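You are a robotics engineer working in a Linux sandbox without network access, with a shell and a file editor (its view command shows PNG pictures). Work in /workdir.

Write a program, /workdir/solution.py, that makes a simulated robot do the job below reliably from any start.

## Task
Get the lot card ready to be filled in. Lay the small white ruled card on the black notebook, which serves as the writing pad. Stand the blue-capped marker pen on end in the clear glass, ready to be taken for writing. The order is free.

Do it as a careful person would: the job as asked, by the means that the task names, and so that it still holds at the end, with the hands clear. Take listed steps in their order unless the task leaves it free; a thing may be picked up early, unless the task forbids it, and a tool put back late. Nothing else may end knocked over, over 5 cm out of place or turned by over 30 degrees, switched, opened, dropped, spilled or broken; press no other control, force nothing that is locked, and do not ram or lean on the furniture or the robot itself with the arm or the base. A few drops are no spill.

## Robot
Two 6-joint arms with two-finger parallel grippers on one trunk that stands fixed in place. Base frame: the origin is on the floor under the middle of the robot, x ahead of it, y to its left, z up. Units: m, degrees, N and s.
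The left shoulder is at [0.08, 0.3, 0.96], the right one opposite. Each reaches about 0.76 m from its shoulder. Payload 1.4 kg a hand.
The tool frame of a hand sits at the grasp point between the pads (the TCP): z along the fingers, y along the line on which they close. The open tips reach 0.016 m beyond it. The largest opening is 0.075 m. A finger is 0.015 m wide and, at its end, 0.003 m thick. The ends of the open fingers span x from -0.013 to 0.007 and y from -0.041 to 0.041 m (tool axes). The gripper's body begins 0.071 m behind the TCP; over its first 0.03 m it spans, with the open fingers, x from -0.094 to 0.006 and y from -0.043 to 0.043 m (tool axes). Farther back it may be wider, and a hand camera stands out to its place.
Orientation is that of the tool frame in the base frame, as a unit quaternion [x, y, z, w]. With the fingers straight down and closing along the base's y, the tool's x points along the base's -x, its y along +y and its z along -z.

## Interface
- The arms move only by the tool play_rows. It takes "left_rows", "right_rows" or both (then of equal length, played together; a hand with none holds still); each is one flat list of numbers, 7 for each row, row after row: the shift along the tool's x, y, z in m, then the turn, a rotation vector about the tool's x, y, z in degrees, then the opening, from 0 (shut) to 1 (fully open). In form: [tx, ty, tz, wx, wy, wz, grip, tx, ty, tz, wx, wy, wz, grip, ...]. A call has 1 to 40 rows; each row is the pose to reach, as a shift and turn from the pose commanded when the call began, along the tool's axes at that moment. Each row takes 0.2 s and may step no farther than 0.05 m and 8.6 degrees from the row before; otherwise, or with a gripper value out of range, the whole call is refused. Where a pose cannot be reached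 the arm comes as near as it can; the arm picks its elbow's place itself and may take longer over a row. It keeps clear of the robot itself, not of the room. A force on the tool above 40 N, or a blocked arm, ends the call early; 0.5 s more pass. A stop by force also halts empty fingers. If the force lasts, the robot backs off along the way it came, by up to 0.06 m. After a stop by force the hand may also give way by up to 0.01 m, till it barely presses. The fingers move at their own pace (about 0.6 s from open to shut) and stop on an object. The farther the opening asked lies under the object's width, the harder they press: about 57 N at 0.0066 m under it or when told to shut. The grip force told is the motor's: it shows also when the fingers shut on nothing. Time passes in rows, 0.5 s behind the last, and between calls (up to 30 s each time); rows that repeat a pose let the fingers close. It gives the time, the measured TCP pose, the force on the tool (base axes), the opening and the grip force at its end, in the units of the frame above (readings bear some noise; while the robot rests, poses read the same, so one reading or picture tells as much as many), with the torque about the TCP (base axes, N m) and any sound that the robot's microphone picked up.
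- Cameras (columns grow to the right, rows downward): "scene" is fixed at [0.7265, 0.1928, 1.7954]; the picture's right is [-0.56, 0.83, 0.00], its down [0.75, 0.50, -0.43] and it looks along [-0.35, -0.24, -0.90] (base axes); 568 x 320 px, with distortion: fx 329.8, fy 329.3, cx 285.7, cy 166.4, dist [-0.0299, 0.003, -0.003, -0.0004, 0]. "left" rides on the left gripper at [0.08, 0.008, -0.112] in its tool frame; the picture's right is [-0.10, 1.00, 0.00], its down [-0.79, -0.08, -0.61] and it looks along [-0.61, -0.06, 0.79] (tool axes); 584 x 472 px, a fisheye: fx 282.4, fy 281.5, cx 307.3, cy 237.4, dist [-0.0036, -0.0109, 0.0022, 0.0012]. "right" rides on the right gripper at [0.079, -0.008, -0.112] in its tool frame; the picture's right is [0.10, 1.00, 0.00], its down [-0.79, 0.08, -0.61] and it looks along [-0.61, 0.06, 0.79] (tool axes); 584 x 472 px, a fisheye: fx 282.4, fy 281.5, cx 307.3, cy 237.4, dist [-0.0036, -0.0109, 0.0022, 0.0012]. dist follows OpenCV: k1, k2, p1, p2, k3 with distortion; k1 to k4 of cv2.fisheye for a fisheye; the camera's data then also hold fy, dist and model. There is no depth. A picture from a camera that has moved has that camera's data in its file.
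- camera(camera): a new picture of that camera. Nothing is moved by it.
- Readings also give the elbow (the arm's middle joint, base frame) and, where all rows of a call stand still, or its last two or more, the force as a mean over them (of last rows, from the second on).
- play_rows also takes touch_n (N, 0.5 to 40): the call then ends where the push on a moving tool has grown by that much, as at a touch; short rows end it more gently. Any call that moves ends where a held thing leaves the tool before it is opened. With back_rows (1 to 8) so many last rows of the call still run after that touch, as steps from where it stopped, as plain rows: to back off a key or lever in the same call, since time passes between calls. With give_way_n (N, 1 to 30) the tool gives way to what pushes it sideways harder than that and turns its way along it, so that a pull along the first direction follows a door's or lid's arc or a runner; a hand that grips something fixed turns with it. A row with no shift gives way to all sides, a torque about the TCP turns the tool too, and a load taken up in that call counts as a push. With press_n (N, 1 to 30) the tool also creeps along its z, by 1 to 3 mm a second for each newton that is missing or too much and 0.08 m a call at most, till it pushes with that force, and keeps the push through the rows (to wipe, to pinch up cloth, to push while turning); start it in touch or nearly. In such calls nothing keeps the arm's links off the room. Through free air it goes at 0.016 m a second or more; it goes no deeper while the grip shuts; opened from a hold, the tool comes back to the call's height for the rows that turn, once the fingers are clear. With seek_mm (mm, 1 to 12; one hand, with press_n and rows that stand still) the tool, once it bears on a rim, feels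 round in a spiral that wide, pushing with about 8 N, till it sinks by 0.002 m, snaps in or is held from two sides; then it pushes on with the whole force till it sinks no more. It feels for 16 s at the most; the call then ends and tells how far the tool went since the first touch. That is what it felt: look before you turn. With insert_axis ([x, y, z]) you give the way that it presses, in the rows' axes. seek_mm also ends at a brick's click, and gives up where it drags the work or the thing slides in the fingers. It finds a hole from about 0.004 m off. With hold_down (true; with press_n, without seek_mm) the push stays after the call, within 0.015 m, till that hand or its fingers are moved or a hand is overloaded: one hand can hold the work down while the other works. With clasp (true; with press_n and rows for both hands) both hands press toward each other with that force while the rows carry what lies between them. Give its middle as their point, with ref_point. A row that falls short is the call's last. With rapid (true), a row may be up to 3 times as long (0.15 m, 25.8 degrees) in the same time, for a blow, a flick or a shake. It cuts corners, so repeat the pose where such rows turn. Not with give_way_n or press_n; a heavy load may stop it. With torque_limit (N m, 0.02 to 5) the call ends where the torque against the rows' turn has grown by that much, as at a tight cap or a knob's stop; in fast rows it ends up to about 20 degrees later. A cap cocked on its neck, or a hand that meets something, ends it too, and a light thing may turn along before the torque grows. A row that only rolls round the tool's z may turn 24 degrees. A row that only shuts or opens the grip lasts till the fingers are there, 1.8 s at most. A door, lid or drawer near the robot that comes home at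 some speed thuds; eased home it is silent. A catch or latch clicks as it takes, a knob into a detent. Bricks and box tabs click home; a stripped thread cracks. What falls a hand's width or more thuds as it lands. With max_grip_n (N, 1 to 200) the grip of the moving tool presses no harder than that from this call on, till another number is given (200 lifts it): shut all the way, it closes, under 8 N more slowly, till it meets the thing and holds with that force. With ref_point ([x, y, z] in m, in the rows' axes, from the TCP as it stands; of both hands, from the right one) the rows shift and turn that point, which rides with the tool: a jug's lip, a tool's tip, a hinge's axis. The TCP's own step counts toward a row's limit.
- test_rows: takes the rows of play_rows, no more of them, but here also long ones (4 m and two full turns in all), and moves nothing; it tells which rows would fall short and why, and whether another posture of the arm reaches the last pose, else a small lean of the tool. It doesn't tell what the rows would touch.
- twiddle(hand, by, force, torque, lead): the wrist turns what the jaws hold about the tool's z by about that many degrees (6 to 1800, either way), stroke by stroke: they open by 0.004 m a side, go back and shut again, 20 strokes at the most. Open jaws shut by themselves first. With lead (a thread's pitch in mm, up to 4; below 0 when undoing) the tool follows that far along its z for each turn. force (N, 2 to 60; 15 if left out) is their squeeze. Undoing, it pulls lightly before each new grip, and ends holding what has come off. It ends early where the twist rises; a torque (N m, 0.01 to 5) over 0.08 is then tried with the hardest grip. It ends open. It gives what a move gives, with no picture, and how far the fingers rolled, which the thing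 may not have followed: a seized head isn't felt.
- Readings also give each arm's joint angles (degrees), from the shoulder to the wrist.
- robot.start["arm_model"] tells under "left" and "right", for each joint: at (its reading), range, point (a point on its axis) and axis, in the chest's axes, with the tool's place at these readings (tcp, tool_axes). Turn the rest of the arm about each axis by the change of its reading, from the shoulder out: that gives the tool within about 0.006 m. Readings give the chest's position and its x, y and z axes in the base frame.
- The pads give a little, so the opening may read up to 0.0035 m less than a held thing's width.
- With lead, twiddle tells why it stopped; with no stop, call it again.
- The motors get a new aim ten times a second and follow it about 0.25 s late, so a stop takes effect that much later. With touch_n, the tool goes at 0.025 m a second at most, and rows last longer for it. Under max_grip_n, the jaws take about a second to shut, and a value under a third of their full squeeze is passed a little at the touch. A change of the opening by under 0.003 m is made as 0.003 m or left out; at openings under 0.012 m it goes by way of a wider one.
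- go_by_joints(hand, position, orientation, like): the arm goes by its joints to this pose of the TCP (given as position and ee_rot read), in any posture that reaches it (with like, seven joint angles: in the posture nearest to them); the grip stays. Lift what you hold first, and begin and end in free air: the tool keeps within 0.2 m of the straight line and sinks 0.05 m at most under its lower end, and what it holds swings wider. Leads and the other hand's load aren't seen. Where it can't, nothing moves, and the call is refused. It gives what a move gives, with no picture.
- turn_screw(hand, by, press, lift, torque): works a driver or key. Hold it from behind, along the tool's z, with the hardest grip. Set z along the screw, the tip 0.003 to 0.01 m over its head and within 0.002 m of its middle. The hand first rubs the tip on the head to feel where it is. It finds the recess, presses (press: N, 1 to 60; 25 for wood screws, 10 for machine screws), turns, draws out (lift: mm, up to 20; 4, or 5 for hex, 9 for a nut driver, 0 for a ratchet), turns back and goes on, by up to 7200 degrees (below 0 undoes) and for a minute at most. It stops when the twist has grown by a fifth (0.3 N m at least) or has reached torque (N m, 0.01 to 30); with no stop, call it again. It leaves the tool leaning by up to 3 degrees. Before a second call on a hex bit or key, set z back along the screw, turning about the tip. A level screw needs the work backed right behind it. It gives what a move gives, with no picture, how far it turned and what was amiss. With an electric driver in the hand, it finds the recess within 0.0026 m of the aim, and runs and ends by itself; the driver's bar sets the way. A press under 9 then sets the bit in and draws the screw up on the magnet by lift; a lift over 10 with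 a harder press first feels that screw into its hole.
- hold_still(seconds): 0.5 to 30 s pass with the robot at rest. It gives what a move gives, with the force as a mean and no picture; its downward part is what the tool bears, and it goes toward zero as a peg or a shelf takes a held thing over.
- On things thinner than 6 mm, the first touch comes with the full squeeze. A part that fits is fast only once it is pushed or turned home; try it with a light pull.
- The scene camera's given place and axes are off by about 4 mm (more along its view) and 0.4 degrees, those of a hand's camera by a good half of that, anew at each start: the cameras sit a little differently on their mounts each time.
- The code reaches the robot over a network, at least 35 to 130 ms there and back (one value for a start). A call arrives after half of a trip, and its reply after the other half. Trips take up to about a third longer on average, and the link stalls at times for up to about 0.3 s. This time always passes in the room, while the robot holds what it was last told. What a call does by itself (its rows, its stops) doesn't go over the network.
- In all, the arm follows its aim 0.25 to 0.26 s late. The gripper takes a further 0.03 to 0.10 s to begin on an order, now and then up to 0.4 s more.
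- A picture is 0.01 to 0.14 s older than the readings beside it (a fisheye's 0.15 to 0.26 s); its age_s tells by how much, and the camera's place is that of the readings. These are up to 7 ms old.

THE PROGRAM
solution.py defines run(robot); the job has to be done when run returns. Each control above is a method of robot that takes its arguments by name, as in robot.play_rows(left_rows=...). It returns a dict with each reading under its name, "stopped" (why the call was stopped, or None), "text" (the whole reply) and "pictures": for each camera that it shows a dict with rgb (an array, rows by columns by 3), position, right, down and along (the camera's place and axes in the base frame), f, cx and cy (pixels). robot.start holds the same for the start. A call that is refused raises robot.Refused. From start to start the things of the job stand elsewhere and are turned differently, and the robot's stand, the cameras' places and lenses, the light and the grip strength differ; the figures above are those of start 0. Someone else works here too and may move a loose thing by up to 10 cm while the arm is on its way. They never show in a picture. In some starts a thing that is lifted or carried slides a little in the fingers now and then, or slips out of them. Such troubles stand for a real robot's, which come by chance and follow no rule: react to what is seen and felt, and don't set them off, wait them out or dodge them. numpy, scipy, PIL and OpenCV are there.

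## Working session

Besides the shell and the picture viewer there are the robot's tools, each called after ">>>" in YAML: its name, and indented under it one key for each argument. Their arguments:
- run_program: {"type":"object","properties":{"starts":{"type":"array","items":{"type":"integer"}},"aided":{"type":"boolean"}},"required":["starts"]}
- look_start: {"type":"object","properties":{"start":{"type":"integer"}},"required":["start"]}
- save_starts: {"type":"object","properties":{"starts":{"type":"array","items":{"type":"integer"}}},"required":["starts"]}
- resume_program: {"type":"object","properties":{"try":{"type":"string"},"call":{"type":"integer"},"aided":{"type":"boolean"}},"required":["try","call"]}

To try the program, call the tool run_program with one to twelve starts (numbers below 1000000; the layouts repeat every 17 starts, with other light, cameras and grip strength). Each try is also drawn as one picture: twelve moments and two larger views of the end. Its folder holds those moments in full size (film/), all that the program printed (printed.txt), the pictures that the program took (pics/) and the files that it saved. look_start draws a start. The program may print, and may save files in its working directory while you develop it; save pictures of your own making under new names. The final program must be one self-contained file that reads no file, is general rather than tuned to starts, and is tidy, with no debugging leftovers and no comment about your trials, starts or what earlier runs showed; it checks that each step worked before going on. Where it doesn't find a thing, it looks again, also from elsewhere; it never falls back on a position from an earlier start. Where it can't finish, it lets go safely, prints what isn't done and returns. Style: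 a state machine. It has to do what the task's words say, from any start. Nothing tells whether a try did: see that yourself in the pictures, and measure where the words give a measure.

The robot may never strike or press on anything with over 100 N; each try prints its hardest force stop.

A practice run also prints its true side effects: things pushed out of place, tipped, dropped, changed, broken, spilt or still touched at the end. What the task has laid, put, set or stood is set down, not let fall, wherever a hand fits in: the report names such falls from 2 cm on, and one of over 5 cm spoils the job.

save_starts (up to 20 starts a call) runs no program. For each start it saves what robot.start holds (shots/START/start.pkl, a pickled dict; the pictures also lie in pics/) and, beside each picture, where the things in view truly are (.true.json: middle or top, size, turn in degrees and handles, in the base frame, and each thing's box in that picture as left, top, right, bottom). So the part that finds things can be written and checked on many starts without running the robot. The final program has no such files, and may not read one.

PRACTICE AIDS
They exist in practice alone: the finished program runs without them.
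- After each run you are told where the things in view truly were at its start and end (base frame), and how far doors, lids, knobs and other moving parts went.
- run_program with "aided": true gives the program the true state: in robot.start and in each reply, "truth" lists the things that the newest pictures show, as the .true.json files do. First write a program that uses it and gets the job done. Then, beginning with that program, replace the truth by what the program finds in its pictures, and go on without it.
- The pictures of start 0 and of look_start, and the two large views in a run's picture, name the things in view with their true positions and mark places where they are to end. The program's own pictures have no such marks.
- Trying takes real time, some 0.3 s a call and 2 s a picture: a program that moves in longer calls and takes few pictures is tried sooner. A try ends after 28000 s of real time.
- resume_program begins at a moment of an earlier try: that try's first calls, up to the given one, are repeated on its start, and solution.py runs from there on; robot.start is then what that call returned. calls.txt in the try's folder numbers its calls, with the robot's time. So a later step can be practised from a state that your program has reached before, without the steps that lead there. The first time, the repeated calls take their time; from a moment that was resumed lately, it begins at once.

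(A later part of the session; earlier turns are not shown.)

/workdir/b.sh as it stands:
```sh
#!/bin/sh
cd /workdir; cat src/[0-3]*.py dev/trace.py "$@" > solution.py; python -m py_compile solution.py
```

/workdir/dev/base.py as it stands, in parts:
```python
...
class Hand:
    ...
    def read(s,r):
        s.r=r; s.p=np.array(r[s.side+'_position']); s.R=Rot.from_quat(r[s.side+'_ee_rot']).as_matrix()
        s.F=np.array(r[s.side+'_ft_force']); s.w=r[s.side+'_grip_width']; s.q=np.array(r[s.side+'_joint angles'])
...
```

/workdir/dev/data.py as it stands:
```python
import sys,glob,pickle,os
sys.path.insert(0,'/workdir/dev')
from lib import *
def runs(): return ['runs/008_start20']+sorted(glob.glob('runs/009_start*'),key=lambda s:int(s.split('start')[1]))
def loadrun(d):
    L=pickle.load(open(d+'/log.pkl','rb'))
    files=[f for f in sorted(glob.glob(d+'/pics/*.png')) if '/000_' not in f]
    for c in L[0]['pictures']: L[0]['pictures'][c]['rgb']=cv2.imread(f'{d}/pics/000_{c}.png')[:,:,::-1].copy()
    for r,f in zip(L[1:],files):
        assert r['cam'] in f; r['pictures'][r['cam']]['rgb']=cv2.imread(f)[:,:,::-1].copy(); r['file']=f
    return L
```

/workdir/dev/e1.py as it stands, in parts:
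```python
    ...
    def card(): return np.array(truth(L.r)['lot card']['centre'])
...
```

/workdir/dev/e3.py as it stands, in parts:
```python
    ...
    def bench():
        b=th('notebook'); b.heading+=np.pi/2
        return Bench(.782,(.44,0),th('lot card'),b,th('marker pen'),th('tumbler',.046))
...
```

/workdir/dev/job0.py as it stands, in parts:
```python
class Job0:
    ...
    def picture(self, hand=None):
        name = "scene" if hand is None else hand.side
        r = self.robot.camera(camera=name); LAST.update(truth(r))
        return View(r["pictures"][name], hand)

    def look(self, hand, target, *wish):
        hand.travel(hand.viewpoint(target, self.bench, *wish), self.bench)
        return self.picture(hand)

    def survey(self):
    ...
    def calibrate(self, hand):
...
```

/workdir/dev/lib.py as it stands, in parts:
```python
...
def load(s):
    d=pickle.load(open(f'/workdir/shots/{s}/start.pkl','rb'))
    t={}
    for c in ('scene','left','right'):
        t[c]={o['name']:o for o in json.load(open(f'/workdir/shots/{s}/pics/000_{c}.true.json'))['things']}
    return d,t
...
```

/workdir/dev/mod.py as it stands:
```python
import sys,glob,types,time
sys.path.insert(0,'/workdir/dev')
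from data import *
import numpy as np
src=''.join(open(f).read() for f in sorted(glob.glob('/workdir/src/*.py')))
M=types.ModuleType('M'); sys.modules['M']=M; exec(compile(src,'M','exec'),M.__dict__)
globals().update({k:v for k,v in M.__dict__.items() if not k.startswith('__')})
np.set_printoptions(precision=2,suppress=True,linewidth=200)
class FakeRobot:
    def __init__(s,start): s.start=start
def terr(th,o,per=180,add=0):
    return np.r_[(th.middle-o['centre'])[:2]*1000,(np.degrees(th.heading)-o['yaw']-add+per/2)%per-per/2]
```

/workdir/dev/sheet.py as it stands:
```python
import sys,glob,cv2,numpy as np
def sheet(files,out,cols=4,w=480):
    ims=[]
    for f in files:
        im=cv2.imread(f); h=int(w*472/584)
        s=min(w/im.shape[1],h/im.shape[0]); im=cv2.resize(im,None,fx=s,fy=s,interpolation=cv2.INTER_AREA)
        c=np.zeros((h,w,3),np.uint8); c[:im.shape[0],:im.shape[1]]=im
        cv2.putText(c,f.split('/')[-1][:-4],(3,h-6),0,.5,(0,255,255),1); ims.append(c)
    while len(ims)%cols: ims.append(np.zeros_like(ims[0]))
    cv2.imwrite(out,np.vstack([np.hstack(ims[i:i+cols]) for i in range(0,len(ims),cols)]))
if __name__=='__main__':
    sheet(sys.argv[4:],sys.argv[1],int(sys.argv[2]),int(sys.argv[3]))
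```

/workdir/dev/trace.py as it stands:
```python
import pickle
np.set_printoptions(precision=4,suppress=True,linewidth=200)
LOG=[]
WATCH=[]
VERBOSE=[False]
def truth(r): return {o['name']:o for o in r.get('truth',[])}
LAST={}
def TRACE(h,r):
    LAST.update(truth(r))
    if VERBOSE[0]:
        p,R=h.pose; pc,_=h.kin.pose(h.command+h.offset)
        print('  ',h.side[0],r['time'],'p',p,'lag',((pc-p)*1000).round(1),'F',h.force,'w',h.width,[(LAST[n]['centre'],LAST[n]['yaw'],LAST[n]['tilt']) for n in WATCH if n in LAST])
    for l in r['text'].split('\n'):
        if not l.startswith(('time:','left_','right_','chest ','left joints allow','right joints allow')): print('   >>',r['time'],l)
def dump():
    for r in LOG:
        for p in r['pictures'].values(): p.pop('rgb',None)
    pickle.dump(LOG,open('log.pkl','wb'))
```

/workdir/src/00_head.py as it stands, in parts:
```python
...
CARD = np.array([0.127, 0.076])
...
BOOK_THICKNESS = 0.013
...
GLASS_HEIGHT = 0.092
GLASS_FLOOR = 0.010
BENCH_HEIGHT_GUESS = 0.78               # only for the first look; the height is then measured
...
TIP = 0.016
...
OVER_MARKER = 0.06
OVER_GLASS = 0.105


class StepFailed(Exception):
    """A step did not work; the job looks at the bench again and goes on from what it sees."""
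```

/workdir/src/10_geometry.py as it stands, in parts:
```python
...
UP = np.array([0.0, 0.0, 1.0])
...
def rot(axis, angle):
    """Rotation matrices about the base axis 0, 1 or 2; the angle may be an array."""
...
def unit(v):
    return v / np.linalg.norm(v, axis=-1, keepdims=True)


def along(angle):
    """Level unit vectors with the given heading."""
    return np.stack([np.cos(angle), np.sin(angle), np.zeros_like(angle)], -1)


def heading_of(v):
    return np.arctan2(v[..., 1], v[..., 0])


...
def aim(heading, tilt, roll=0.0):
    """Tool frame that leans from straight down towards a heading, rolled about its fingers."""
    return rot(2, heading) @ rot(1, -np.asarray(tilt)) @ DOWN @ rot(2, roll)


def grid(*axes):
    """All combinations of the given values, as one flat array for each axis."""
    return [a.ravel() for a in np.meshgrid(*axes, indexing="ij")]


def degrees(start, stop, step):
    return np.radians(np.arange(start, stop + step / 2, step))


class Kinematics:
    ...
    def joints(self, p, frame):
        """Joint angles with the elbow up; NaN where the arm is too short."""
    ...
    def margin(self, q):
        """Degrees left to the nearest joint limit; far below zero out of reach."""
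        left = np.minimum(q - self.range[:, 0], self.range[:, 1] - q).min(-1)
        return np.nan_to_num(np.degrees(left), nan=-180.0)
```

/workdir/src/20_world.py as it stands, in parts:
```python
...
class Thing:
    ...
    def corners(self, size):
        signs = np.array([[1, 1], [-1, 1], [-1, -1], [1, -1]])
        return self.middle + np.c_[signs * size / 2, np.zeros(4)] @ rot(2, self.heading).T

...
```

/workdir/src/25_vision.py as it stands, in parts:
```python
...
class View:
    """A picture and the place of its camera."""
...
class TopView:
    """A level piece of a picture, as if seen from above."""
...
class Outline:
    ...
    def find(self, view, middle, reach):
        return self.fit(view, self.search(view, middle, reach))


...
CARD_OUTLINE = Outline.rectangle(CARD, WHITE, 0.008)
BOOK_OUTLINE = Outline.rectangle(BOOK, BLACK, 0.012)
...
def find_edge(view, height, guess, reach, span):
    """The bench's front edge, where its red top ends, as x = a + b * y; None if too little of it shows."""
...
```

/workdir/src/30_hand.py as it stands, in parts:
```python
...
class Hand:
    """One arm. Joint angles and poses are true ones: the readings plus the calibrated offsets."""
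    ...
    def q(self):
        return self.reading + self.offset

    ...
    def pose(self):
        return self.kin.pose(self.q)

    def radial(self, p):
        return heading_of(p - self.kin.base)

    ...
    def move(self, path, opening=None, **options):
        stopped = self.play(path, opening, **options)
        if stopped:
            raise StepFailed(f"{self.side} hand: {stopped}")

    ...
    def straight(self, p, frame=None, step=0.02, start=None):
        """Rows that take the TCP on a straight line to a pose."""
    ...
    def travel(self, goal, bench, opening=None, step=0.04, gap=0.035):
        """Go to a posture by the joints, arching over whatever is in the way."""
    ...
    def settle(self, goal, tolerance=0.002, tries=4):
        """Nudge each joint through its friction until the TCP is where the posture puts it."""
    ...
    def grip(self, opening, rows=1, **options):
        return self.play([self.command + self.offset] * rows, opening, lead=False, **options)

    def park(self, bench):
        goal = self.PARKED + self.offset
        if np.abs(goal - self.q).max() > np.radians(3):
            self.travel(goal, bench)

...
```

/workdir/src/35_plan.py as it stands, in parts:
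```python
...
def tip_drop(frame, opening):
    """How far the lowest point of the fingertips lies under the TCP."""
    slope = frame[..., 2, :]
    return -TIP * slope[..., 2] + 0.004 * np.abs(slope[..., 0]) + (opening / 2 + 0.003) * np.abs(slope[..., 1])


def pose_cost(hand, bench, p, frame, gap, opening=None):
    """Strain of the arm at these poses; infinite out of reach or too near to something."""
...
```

View /workdir/v/a.png

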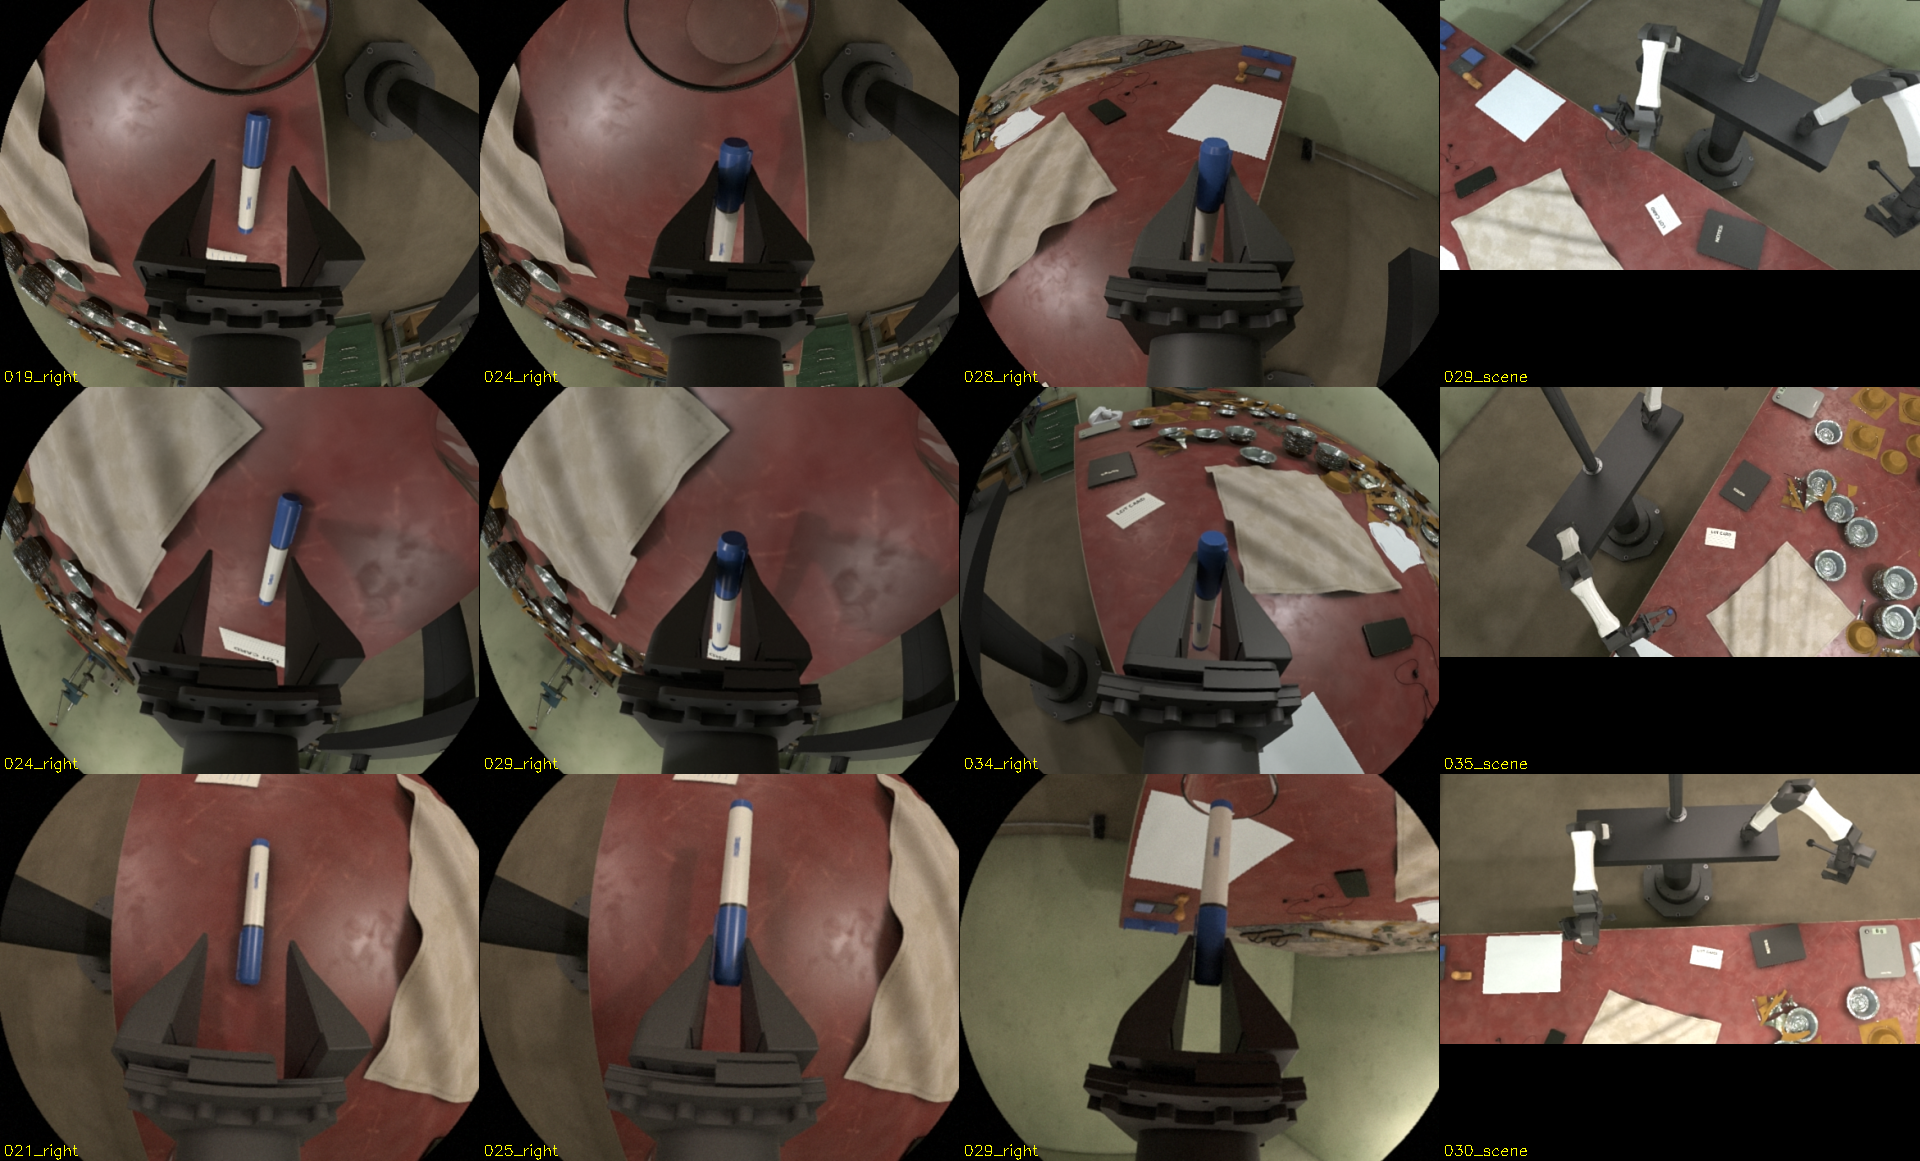

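View /workdir/runs/011_start0/film.png

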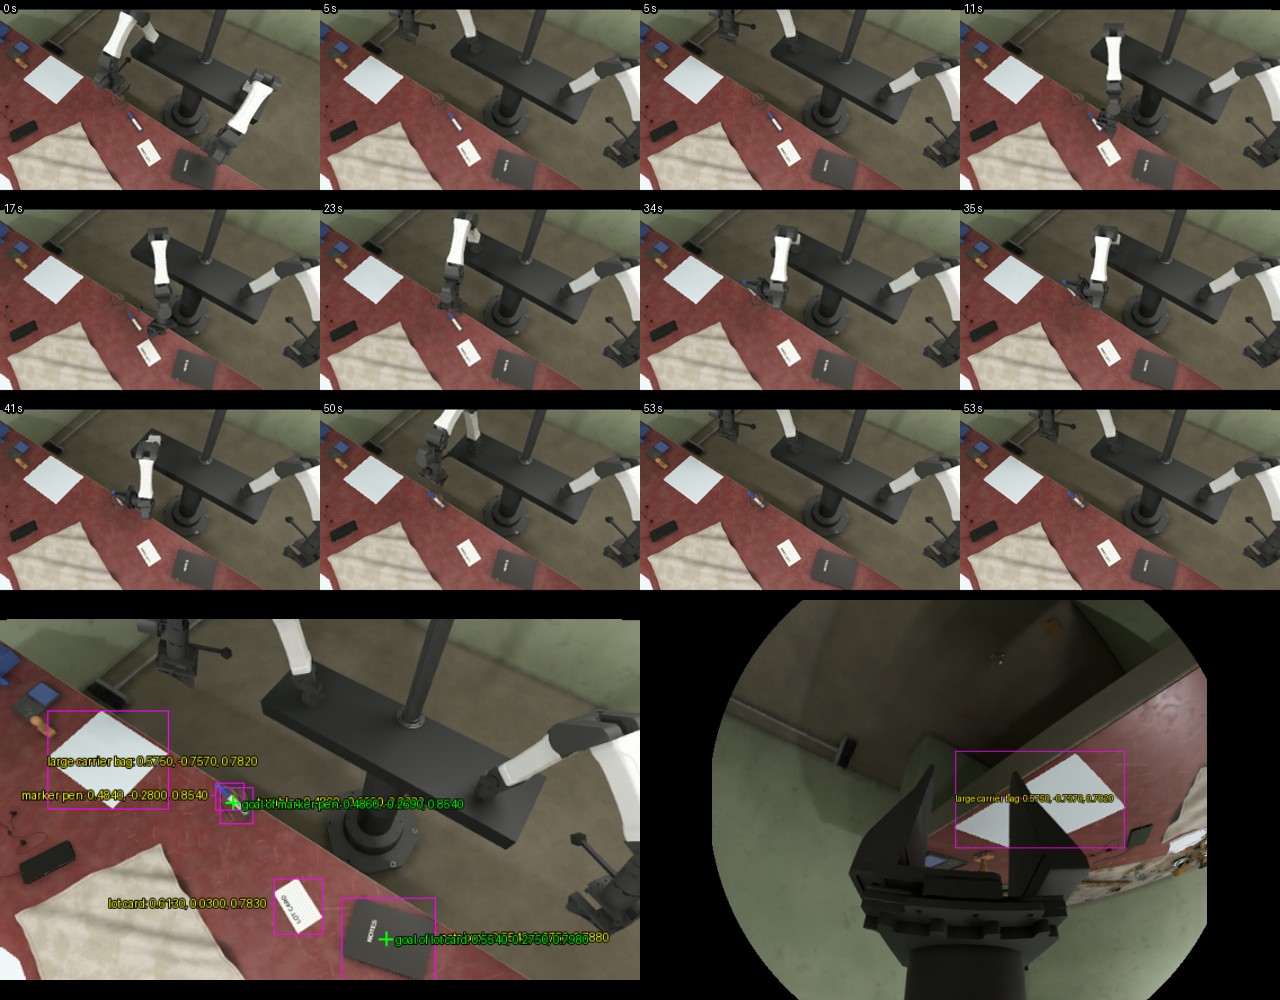

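```bash
cd /workdir && cat > dev/t_card.py <<'E'
from mod import *
d,t=load(0); h=Hand(FakeRobot(d),'left'); print(np.degrees(h.kin.range).T)
hs=degrees(-60,60,10); print('heading',np.degrees(hs))
for x in (.41,.46):
  for roll in (90,-90):
    for g in (0,10,20):
      for y in (-.05,.05,.15,.25):
        R=aim(hs,np.radians(90-g),np.radians(roll)); q=h.kin.joints(np.array([x,y,.783]),R); m=h.kin.margin(q)
        k=np.argmin(np.abs(hs)+1000*(m<5))
        if g==0 or y==.05: print(x,roll,g,y,' '.join('%3d'%v if v>0 else '  .' for v in m),np.degrees(q[k]).round(),'cam y %.2f'%R[6][1,0])
print('lay')
for roll in (90,-90):
  for g in (30,45):
    for p in ((.43,.25),(.55,.25),(.5,.4),(.6,.4)):
        R=aim(hs,np.radians(90-g),np.radians(roll)); q=h.kin.joints(np.array([*p,.82]),R); m=h.kin.margin(q); print(roll,g,p,' '.join('%3d'%v if v>0 else '  .' for v in m),np.degrees(q[6]).round())
E
python dev/t_card.py
```

```text
[[-148.  -88.    2.  -88.    2. -118.]
 [ 173.  118.  175.   88.  178.  118.]]
heading [-60. -50. -40. -30. -20. -10.   0.  10.  20.  30.  40.  50.  60.]
0.41 90 0 -0.05   .   .   .   .   .   .   3  10   2   .   .   .   . [ 65.  79.  88. -78. 165. -90.] cam y 1.00
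0.41 90 0 0.05   .   .   .   .   .   .   .   .   .   .   .   .   . [  58.   73.  120. -104.  148.  -90.] cam y 1.00
0.41 90 0 0.15   .   .   .   .   .   .   .   .   .   .   .   .   . [  47.   77.  137. -123.  137.  -90.] cam y 1.00
0.41 90 0 0.25   .   .   .   .   .   .   .   .   .   .   .   .   . [  27.   84.  146. -140.  117.  -90.] cam y 1.00
0.41 90 10 0.05   .   .   .   .   .   .   8  21  13   8   4   .   . [ 58.  61. 126. -80. 146. -75.] cam y 1.00
0.41 90 20 0.05   0   .   .   1   8  18  32  27  21  18  18   .   . [ 57.  51. 128. -56. 142. -63.] cam y 1.00
0.41 -90 0 -0.05   .   .   .   .   .   .   .   .   .   .   .   .   . [  59.   73.  118. -102.  149.   90.] cam y -1.00
0.41 -90 0 0.05   .   .   .   .   .   .   .   .   .   .   .   .   . [  48.   76.  135. -121.  138.   90.] cam y -1.00
0.41 -90 0 0.15   .   .   .   .   .   .   .   .   .   .   .   .   . [  30.   83.  145. -139.  120.   90.] cam y -1.00
0.41 -90 0 0.25   .   .   .   .   .   .   .   .   .   .   .   .   . [   2.   89.  149. -147.   92.   90.] cam y -1.00
0.41 -90 10 0.05   .   .   .   .   .   .   .   .   .   .   .   .   . [  48.   63.  142. -100.  137.  101.] cam y -1.00
0.41 -90 20 0.05  17   7   0   .   .   1   8   .   .   .   .   .   . [ 47.  51. 145. -77. 133. 110.] cam y -1.00
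0.46 90 0 -0.05   .   .   .   .   .   2   8  15   7   .   .   .   . [ 59.  79.  91. -79. 149. -90.] cam y 1.00
0.46 90 0 0.05   .   .   .   .   .   .   .   .   3   4   .   .   . [ 52.  74. 114. -97. 142. -90.] cam y 1.00
0.46 90 0 0.15   .   .   .   .   .   .   .   .   .   .   0   .   . [  40.   74.  130. -114.  130.  -90.] cam y 1.00
0.46 90 0 0.25   .   .   .   .   .   .   .   .   .   .   .   .   . [  22.   78.  139. -127.  112.  -90.] cam y 1.00
0.46 90 10 0.05   .   .   .   .   .   2  11  23  17  10   8   .   . [ 51.  63. 119. -77. 140. -78.] cam y 1.00
0.46 90 20 0.05  12   7   6   8  14  22  33  32  24  19  18   .   . [ 50.  54. 120. -55. 136. -68.] cam y 1.00
0.46 -90 0 -0.05   .   .   .   .   .   .   .   .   2   .   .   .   . [ 53.  74. 111. -95. 143.  90.] cam y -1.00
0.46 -90 0 0.05   .   .   .   .   .   .   .   .   .   .   .   .   . [  41.   74.  128. -112.  131.   90.] cam y -1.00
0.46 -90 0 0.15   .   .   .   .   .   .   .   .   .   .   .   .   . [  24.   78.  138. -126.  114.   90.] cam y -1.00
0.46 -90 0 0.25   .   .   .   .   .   .   .   .   .   .   .   .   . [   1.   80.  142. -132.   91.   90.] cam y -1.00
0.46 -90 10 0.05   7   .   .   .   .   .   .   3   3   .   .   .   . [ 14.  63. 122. -80.  45.  80.] cam y -1.00
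0.46 -90 20 0.05  28  18  11   7   6   8  11   2   .   .   .   .   . [ 40.  52. 136. -73. 127. 106.] cam y -1.00
lay
90 30 (0.43, 0.25)   .   .   3  13  12  14  17  22  29  37  32  29  28 [ 23.  28. 157. -64. 109. -78.]
90 30 (0.55, 0.25)   .   .   4  13  21  28  35  43  51  44  37  31  28 [ 15.  38. 129. -47. 103. -82.]
90 30 (0.5, 0.4)   .   .   .   .   4  14  22  30  35  40  47  42  35 [-11.  33. 144. -56.  81. -95.]
90 30 (0.6, 0.4)   .   .   .   .   8  16  23  30  37  44  51  43  36 [ -8.  43. 118. -41.  83. -94.]
90 45 (0.43, 0.25)   .   .   .  11  21  23  27  31  37  45  47  44  43 [ 20.  17. 148. -28. 104. -75.]
90 45 (0.55, 0.25)   .   .   .   9  19  28  38  47  57  55  50  46  39 [ 14.  34. 119. -17. 100. -80.]
90 45 (0.5, 0.4)   .   .   .   .   .  10  20  30  40  49  56  53  48 [-10.  25. 134. -24.  83. -97.]
90 45 (0.6, 0.4)   .   .   .   .   2  13  22  31  40  49  59  54  49 [ -8.  40. 107. -12.  85. -95.]
-90 30 (0.43, 0.25)  30  35  33  25  20  15  13  12   8   .   .   .   . [  2.  28. 162. -70.  91.  91.]
-90 30 (0.55, 0.25)  32  38  46  49  41  34  27  20  12   2   .   .   . [  1.  37. 133. -50.  91.  90.]
-90 30 (0.5, 0.4)  28  28  32  38  45  44  38  33  26  19  10   0   . [-26.  35. 137. -49.  68.  76.]
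-90 30 (0.6, 0.4)   .  30  35  42  50  45  38  31  24  17   9   .   . [-20.  46. 112. -36.  73.  80.]
-90 45 (0.43, 0.25)  45  48  41  34  29  25  22  16   4   .   .   .   . [  1.  15. 152. -32.  91.  91.]
-90 45 (0.55, 0.25)  46  50  56  55  45  36  27  17   7   .   .   .   . [  1.  32. 122. -19.  91.  91.]
-90 45 (0.5, 0.4)  35  44  46  50  56  53  45  35  26  16   5   .   . [-24.  29. 127. -18.  73.  72.]
-90 45 (0.6, 0.4)   .  33  48  53  59  50  41  32  23  14   4   .   . [-19.  43. 100.  -7.  77.  76.]
```

```bash
cd /workdir && cat >> src/35_plan.py <<'E'


def plan_slide(hand, bench, point, shift):
    """How to press on a point with the shut fingers and draw it along. Returns cost, TCP and tool frame."""
    swing, tilt, roll = grid(degrees(-30, 30, 15), degrees(10, 38, 4), degrees(-20, 20, 20))
    frame = aim(hand.radial(point) + swing, tilt, roll)
    p = point - frame[..., 2] * TIP * [1, 1, 0] + tip_drop(frame, -0.006)[:, None] * UP
    cost = 2 * swing ** 2 + 3 * tilt ** 2 + 8 * roll ** 2
    for part in (0, 0.25, 0.5, 0.75, 1):
        cost += pose_cost(hand, bench, p + part * shift, frame, 0.012) / 2
        cost += pose_cost(hand, bench, p + part * shift + 0.03 * UP, frame, 0.012, 0.0) / 2
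    best = cost.argmin()
    return cost[best], p[best], frame[best]


def card_reach(card, points, way):
    """How far the card goes on from points on it in a level direction."""
    local, heading = ((x @ rot(2, card.heading))[..., :2] for x in (points - card.middle, way))
    return np.min((CARD / 2 - local * np.sign(heading)) / np.maximum(np.abs(heading), 1e-6), -1)


def plan_card_grasp(hand, bench, card):
    """How to take the part of the card that overhangs the edge by its faces.

    Returns the cost, the TCP, the tool frame and how deep the card lies between the fingers."""
    heading, dip, aside = grid(degrees(-20, 35, 5), degrees(4, 20, 4), np.arange(-0.02, 0.021, 0.005))
    way, across = along(heading), along(heading + np.pi / 2)
    middle = card.middle + aside[:, None] * across
    near = np.min([card_reach(card, middle + s * across, -way) for s in (-0.005, 0.005)], 0)
    free = (bench.depth(middle) + EDGE_GAP + 0.007 * np.abs(way[:, 1])) / way[:, 0]
    depth = np.minimum(near - free, 0.024)
    far = card_reach(card, middle, way)
    frame = aim(heading, np.pi / 2 - dip, np.pi / 2)
    p = middle - (near - depth + TIP)[:, None] * way + ((near - depth + TIP + far) * np.sin(dip))[:, None] * UP
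    cost = (pose_cost(hand, bench, p, frame, 0.01) + pose_cost(hand, bench, p - BEFORE_CARD * way, frame, 0.01)
            + 12 * dip ** 2 + 30 * np.abs(aside) + 150 * (0.024 - depth))
    best = cost.argmin()
    return cost[best], p[best], frame[best], depth[best]
E
python - <<'E'
s=open('/workdir/src/00_head.py').read()
s=s.replace('''OVER_GLASS = 0.105
''','''OVER_GLASS = 0.105
BEFORE_CARD = 0.045
EDGE_GAP = 0.008                        # from the end of the red top to the lower fingertip
''').replace("GLASS_FLOOR = 0.010","GLASS_FLOOR = 0.012")
open('/workdir/src/00_head.py','w').write(s)
E
cat > dev/e6.py <<'E'
def show(tag,h,*names):
    print(tag,'t',h.pose[0].round(4),'w',h.width,[(LAST[n]['centre'],LAST[n]['yaw'],LAST[n]['tilt']) for n in names])
def run(robot):
    j=Job0(robot); j.survey(); h=j.left; j.calibrate(h); b=j.bench; C='lot card'
    v=j.look(h,b.book.middle,.4,0,0,.28); b.book,s=BOOK_OUTLINE.find(v,np.r_[b.book.middle[:2],b.top+BOOK_THICKNESS],.12); print('book',s,b.book.middle-LAST['notebook']['centre'])
    for it in range(5):
        v=j.look(h,b.card.middle,.3,0,0,.22); b.card,s=CARD_OUTLINE.find(v,b.card.middle,.12); print('card',s,b.card.middle-LAST[C]['centre'])
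        e=find_edge(v,b.top,b.edge,.02,b.card.middle[1]+np.array([-.18,.18])); print('edge',e); b.edge=e or b.edge
        c,p,R,depth=plan_card_grasp(h,b,b.card); print('grasp',c,depth,b.depth(b.card.middle))
        if np.isfinite(c) and depth>.011: break
        goal=b.card.middle.copy(); goal[1]=.04; goal[0]-=b.depth(goal)-.011
        shift=goal-b.card.middle; point=b.card.middle.copy()
        c,p,R=plan_slide(h,b,point,shift)
        if c>8:
            u=-along(h.radial(point)); point=point+u*(card_reach(b.card,point,u)-.015); shift=shift*min(1,.07/np.linalg.norm(shift)); c,p,R=plan_slide(h,b,point,shift)
        print('slide',c,shift,np.degrees(np.arccos(-R[2,2])))
        q=h.kin.joints(p+.03*UP,R); h.travel(q,b,0.0)
        h.move(h.straight(p-.006*UP,R,.012)); show('press',h,C); p0=h.pose[0]; print('  ',((p0-p)*1000).round(1),h.force)
        aimp=p-.006*UP
        for k in range(4):
            rest=(p0+shift-h.pose[0])*[1,1,0]
            if np.linalg.norm(rest)<.002: break
            nxt=aimp+rest*(1 if k==0 else .9); h.move(h.straight(nxt,R,.012,(aimp,R))); aimp=nxt; show(' pull',h,C); print('  ',((h.pose[0]-p0-shift)*1000).round(1),h.force)
        p1,R1=h.pose; h.move([h.kin.joints(p1-.004*UP,R1)],lead=False); show(' relax',h,C)
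        h.move(h.straight(p1+.03*UP,R1,.015)); show(' up',h,C); b.card.middle=b.card.middle+shift
    way=unit(R[:,2]*[1,1,0]); print('dip',np.degrees(np.arcsin(-R[2,2])),'hd',np.degrees(heading_of(way)))
    q=h.kin.joints(p-BEFORE_CARD*way,R); h.travel(q,b,.055); h.settle(q); show('before',h,C); j.picture(h); j.picture()
    h.move(h.straight(p,R,.012)); h.settle(h.kin.joints(p,R)); show('at',h,C); print(((h.pose[0]-p)*1000).round(1)); j.picture(h)
    pg,Rg=h.pose; flat=aim(heading_of(way),np.pi/2,np.pi/2); corners=(b.card.corners(CARD)-pg)*[1,1,0]@flat
    h.move([h.command+h.offset]*6,np.linspace(.05,0,6),lead=False); h.grip(0); show('grip',h,C)
    h.move(h.straight(p+.04*UP+.02*way,R,.012)); show('lift',h,C); j.picture(h); j.picture()
    p1,R1=h.pose; print('expect',p1+R1@corners.mean(0))
    h.load=np.c_[corners,np.full(4,.003)]
    hd=np.radians(15); way=along(hd); g0,g1=np.radians([25,40]); R=aim(hd,np.pi/2-g0,np.pi/2)
    far=corners[:,2].max(); mid=corners.mean(0); near=TIP-depth; L=far-near
    tipz=b.book.middle+way*(far-mid[2])-R[:,0]*mid[0]+.001*UP
    p=tipz-R[:,2]*far
    q=h.kin.joints(p+.02*UP,R); h.travel(q,b,gap=.015); h.settle(q); show('over',h,C); j.picture()
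    h.move(h.straight(p,R,.008)); show('touch',h,C); h.load=np.zeros((0,4))
    u=np.linspace(0,1,9)[1:]; g=g0+(g1-g0)*u; w=.004+.026*u; phi=g0+(np.arcsin((depth*np.sin(g1)+.002)/L)-g0)*u
    E=tipz-L*(np.cos(phi)[:,None]*way-np.sin(phi)[:,None]*UP); F=aim(hd,np.pi/2-g,np.pi/2); upn=F[...,1]*np.sign(F[...,2,1])[:,None]
    P=E-F[...,2]*near+upn*w[:,None]/2; Q=h.kin.joints(P,F)
    for a in (0,2,4,6): h.move(Q[a:a+2],w[a:a+2]); show('lower',h,C)
    print(((h.pose[0]-P[-1])*1000).round(1))
    for d in (.01,.02,.035): h.move(h.straight(P[-1]-d*way,F[-1],.008)); show('back',h,C)
    h.move(h.straight(P[-1]-.04*way+.04*UP,F[-1],.02)); show('up',h,C,'notebook')
    h.park(b); j.picture()
E
./b.sh dev/job0.py dev/e6.py
```

```text
(no output)
```

>>> run_program:
  starts: [0]
  aided: true

```text
start 0: the program ran to its end; ended at 113 s after 86 calls; force stops 0; side effects: lot card on the floor; lot card was dropped, not set down; lot card was let fall 77 cm into its place; picture: runs/012_start0/film.png
truly, at the start (base frame, m): lot card middle [0.613, 0.03, 0.783], turned -113.0 degrees; notebook middle [0.554, 0.275, 0.788], turned -164.0 degrees; marker pen middle [0.516, -0.134, 0.791], turned -109.0 degrees; tumbler middle [0.481, -0.27, 0.828], turned 128.0 degrees; paper offcut middle [0.752, 0.273, 0.785], turned -90.0 degrees; paper offcut middle [0.763, 0.218, 0.787], turned -89.0 degrees; paper offcut middle [0.773, 0.28, 0.787], turned -90.0 degrees; paper offcut middle [0.77, 0.316, 0.809], turned -99.0 degrees; paper offcut middle [0.766, 0.329, 0.784], turned -90.0 degrees; long paper trimming middle [0.786, 0.26, 0.792], its own corners [[0.718, 0.316, 0.79], [0.75, 0.27, 0.796], [0.86, 0.21, 0.785], [0.729, 0.325, 0.789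]], 100% lying open; paper offcut middle [0.784, 0.274, 0.789], turned -89.0 degrees; kitchen scale tare button middle [0.494, 0.685, 0.801], slid to -0.0 (shut 0.0, open 0.002); paper offcut middle [0.801, 0.237, 0.787], turned -90.0 degrees
truly, at the end (base frame, m): lot card middle [0.504, 0.25, 0.001], turned -145.0 degrees; notebook middle [0.553, 0.275, 0.788], turned -164.0 degrees; marker pen middle [0.516, -0.134, 0.791], turned -109.0 degrees; tumbler middle [0.481, -0.27, 0.828], turned 128.0 degrees; large carrier bag middle [0.575, -0.757, 0.782], its own corners [[0.455, -0.6, 0.782], [0.455, -0.92, 0.782], [0.695, -0.92, 0.782], [0.695, -0.6, 0.784]], 100% lying open
truly, parts that move: kitchen scale tare button slides from 0 (shut) to 2 (open) mm: -0 at the start, -0 to -0 on the way, -0 at the end
.9  5. ]
 pull t [0.4667 0.0465 0.7985] w 0.0 [([0.504, 0.25, 0.001], -145.0, 0)]
   [18.7  5.3  1.2] [ 7.2 -1.8  0.9]
 pull t [0.4506 0.0375 0.7985] w 0.0 [([0.504, 0.25, 0.001], -145.0, 0)]
   [ 2.6 -3.7  1.1] [10.1 -3.9  0.5]
 pull t [0.4459 0.0366 0.7986] w 0.0 [([0.504, 0.25, 0.001], -145.0, 0)]
   [-2.1 -4.6  1.3] [ 8.8 -5.2  1.5]
 pull t [0.4468 0.0388 0.7977] w 0.0 [([0.504, 0.25, 0.001], -145.0, 0)]
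   [-1.2 -2.4  0.3] [ 4.3 -2.6  0.9]
 relax t [0.448  0.0387 0.7985] w 0.0 [([0.504, 0.25, 0.001], -145.0, 0)]
 up t [0.4473 0.0398 0.8255] w 0.0 [([0.504, 0.25, 0.001], -145.0, 0)]
card 0.0 [-0.0178 -0.146   0.7808]
edge (np.float64(0.44180246100284637), np.float64(-0.0023219894937148147))
grasp 6.6909191270339985 -0.016944672530539606 0.044603466748325236
slide 0.09138522593601257 [-0.0335 -0.064   0.    ] 10.000000000000012
press t [0.4826 0.105  0.7973] w 0.0 [([0.504, 0.25, 0.001], -145.0, 0)]
   [-1.  -0.1 -1. ] [0.5 0.2 4.8]
 pull t [0.4583 0.0557 0.798 ] w 0.0 [([0.504, 0.25, 0.001], -145.0, 0)]
   [ 9.2 14.7  0.7] [-3.4  6.1  2.6]
 pull t [0.4504 0.0401 0.7978] w 0.0 [([0.504, 0.25, 0.001], -145.0, 0)]
   [ 1.3 -1.   0.5] [-5.9  7.8  1.4]
 relax t [0.4521 0.0421 0.7986] w 0.0 [([0.504, 0.25, 0.001], -145.0, 0)]
 up t [0.4507 0.0405 0.8243] w 0.0 [([0.504, 0.25, 0.001], -145.0, 0)]
dip 79.99999999999999 hd -24.69847499891357
before t [0.4434 0.1234 0.7979] w 0.0553 [([0.504, 0.25, 0.001], -145.0, 0)]
at t [0.4846 0.1046 0.7981] w 0.0553 [([0.504, 0.25, 0.001], -145.0, 0)]
[ 0.9 -0.6 -0.2]
grip t [0.4844 0.1049 0.7984] w 0.0 [([0.504, 0.25, 0.001], -145.0, 0)]
lift t [0.5014 0.0978 0.8386] w 0.0 [([0.504, 0.25, 0.001], -145.0, 0)]
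expect [0.5656 0.0684 0.8529]
over t [0.5348 0.3471 0.8395] w 0.0 [([0.504, 0.25, 0.001], -145.0, 0)]
touch t [0.5341 0.3458 0.8185] w 0.0 [([0.504, 0.25, 0.001], -145.0, 0)]
lower t [0.5351 0.3463 0.8197] w 0.0101 [([0.504, 0.25, 0.001], -145.0, 0)]
lower t [0.5381 0.3478 0.8204] w 0.0169 [([0.504, 0.25, 0.001], -145.0, 0)]
lower t [0.5414 0.3484 0.8185] w 0.0239 [([0.504, 0.25, 0.001], -145.0, 0)]
lower t [0.5465 0.3507 0.8168] w 0.0296 [([0.504, 0.25, 0.001], -145.0, 0)]
[-0.1  0.5 -1.3]
back t [0.5373 0.3474 0.8167] w 0.0296 [([0.504, 0.25, 0.001], -145.0, 0)]
back t [0.5292 0.3457 0.8178] w 0.0296 [([0.504, 0.25, 0.001], -145.0, 0)]
back t [0.5117 0.3411 0.8176] w 0.0296 [([0.504, 0.25, 0.001], -145.0, 0)]
up t [0.5078 0.3392 0.8561] w 0.0296 [([0.504, 0.25, 0.001], -145.0, 0), ([0.553, 0.275, 0.788], -164.0, 0)]
```

```bash
cd /workdir && head -32 runs/012_start0/printed.txt; python dev/sheet.py v/a.png 3 584 $(ls runs/012_start0/pics/*.png | grep -v 000_ | sed -n 5,7p)
```

```text
left [0.3 0.2 0.  0.5 0.8 0.7] top 0.7803446735884912 card [-0.0018  0.0002 -0.0012] 0.4184256871522867
book 0.625 [-0.0089  0.0003  0.0053]
card 1.0 [-0.0023 -0.0013 -0.0012]
edge None
grasp 24.42641071402077 -0.13090634976434276 0.17104151719945127
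slide 1.0564132118203056 [-0.16    0.0113  0.    ] 34.00000000000001
press t [0.603  0.0326 0.7969] w 0.0 [([0.522, 0.017, 0.783], -113.0, 0)]
   [ 0.4 -0.1 -0.5] [-10.3   4.9   3.1]
 pull t [0.451  0.0407 0.7969] w 0.0 [([0.435, -0.004, 0.783], -62.0, 0)]
   [ 8.1 -3.2  0. ] [ 5.7 -2.  -0.6]
 pull t [0.4442 0.0431 0.7969] w 0.0 [([0.427, -0.005, 0.648], -116.0, 133)]
   [ 1.2 -0.7  0. ] [ 3.9 -1.7 -0.9]
   >> 31.2 heard: thud
 relax t [0.4454 0.0425 0.7972] w 0.0 [([0.504, 0.25, 0.001], -145.0, 0)]
 up t [0.4441 0.0438 0.8253] w 0.0 [([0.504, 0.25, 0.001], -145.0, 0)]
card 0.0 [-0.0124 -0.1309  0.7808]
edge (np.float64(0.4410209115317381), np.float64(-0.0007095802839028748))
grasp 6.038822896148659 -0.0025110618744830504 0.05062981398140203
slide 0.09138522593601257 [-0.0396 -0.0791  0.    ] 10.000000000000012
press t [0.4888 0.1202 0.7972] w 0.0 [([0.504, 0.25, 0.001], -145.0, 0)]
   [-0.2  0.  -1.1] [ 1.3 -0.7  3.8]
 pull t [0.4579 0.0524 0.7976] w 0.0 [([0.504, 0.25, 0.001], -145.0, 0)]
   [ 8.6 11.3  0.3] [-4.6  5.5  0.8]
 pull t [0.4541 0.0465 0.7979] w 0.0 [([0.504, 0.25, 0.001], -145.0, 0)]
   [4.8 5.4 0.7] [3.4 2.2 3. ]
 pull t [0.4521 0.0441 0.7978] w 0.0 [([0.504, 0.25, 0.001], -145.0, 0)]
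   [2.9 3.  0.6] [4.5 3.2 3. ]
 pull t [0.4515 0.0432 0.7979] w 0.0 [([0.504, 0.25, 0.001], -145.0, 0)]
   [2.3 2.  0.6] [7.2 2.  3.2]
 relax t [0.4534 0.0453 0.7979] w 0.0 [([0.504, 0.25, 0.001], -145.0, 0)]
 up t [0.4504 0.0427 0.8243] w 0.0 [([0.504, 0.25, 0.001], -145.0, 0)]
card 0.3333333333333333 [-0.0298 -0.3155  0.7808]
```

View /workdir/v/a.png

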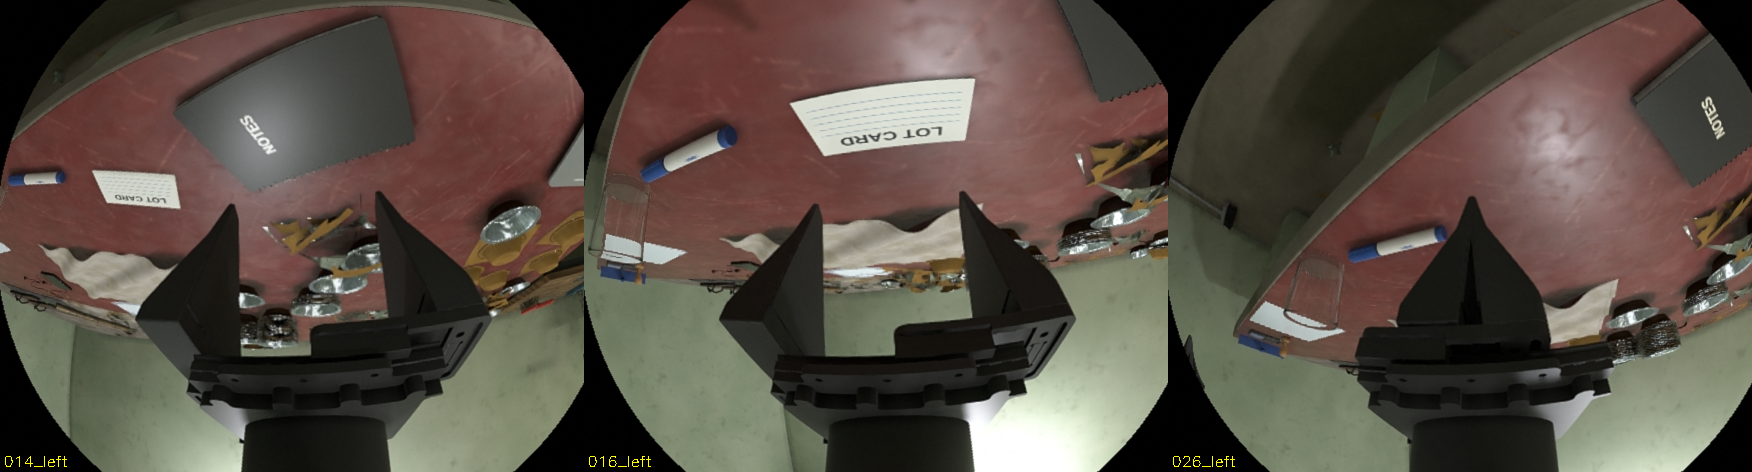

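```bash
cd /workdir && python - <<'E'
import sys; sys.path.insert(0,'/workdir/dev')
from mod import *
TC=pickle.load(open('dev/true_cal.pkl','rb')); ims=[];ims2=[];ims3=[]
def tv(v,mid,reach,step,k=1):
    t=TopView(v,mid,reach,0,step); im=np.clip((np.exp(np.nan_to_num(t.colour))-10)*1.3,0,255).astype(np.uint8)[:,:,::-1]; return cv2.resize(im,(240,240),interpolation=cv2.INTER_CUBIC)
for d in runs():
    if (d,'right') not in TC: continue
    L=loadrun(d); h=Hand(FakeRobot(L[0]),'right'); h.offset=TC[d,'right'][:6]; h.mount_error=TC[d,'right'][6:12]
    r=L[11]; h.reading=r['q']; v=View(r['pictures']['right'],h); g=np.r_[r['all']['tumbler']['centre'][:2],.874]
    im=tv(v,g,.06,.0005); cv2.circle(im,(120,120),int(.039/.061*120),(0,255,0),1); ims.append(im)
    r=L[10]; h.reading=r['q']; v=View(r['pictures']['right'],h); o=r['all']['marker pen']; ims2.append(tv(v,np.array(o['centre']),.08,.0005))
    r=L[1]; v=View(r['pictures']['scene']); ims3.append(tv(v,np.r_[r['all']['tumbler']['centre'][:2],.874],.06,.0005))
cv2.imwrite('v/a.png',np.vstack([np.hstack(x[i:i+6]) for x in (ims,ims2,ims3) for i in (0,6)]))
E
```

```text
(no output)
```

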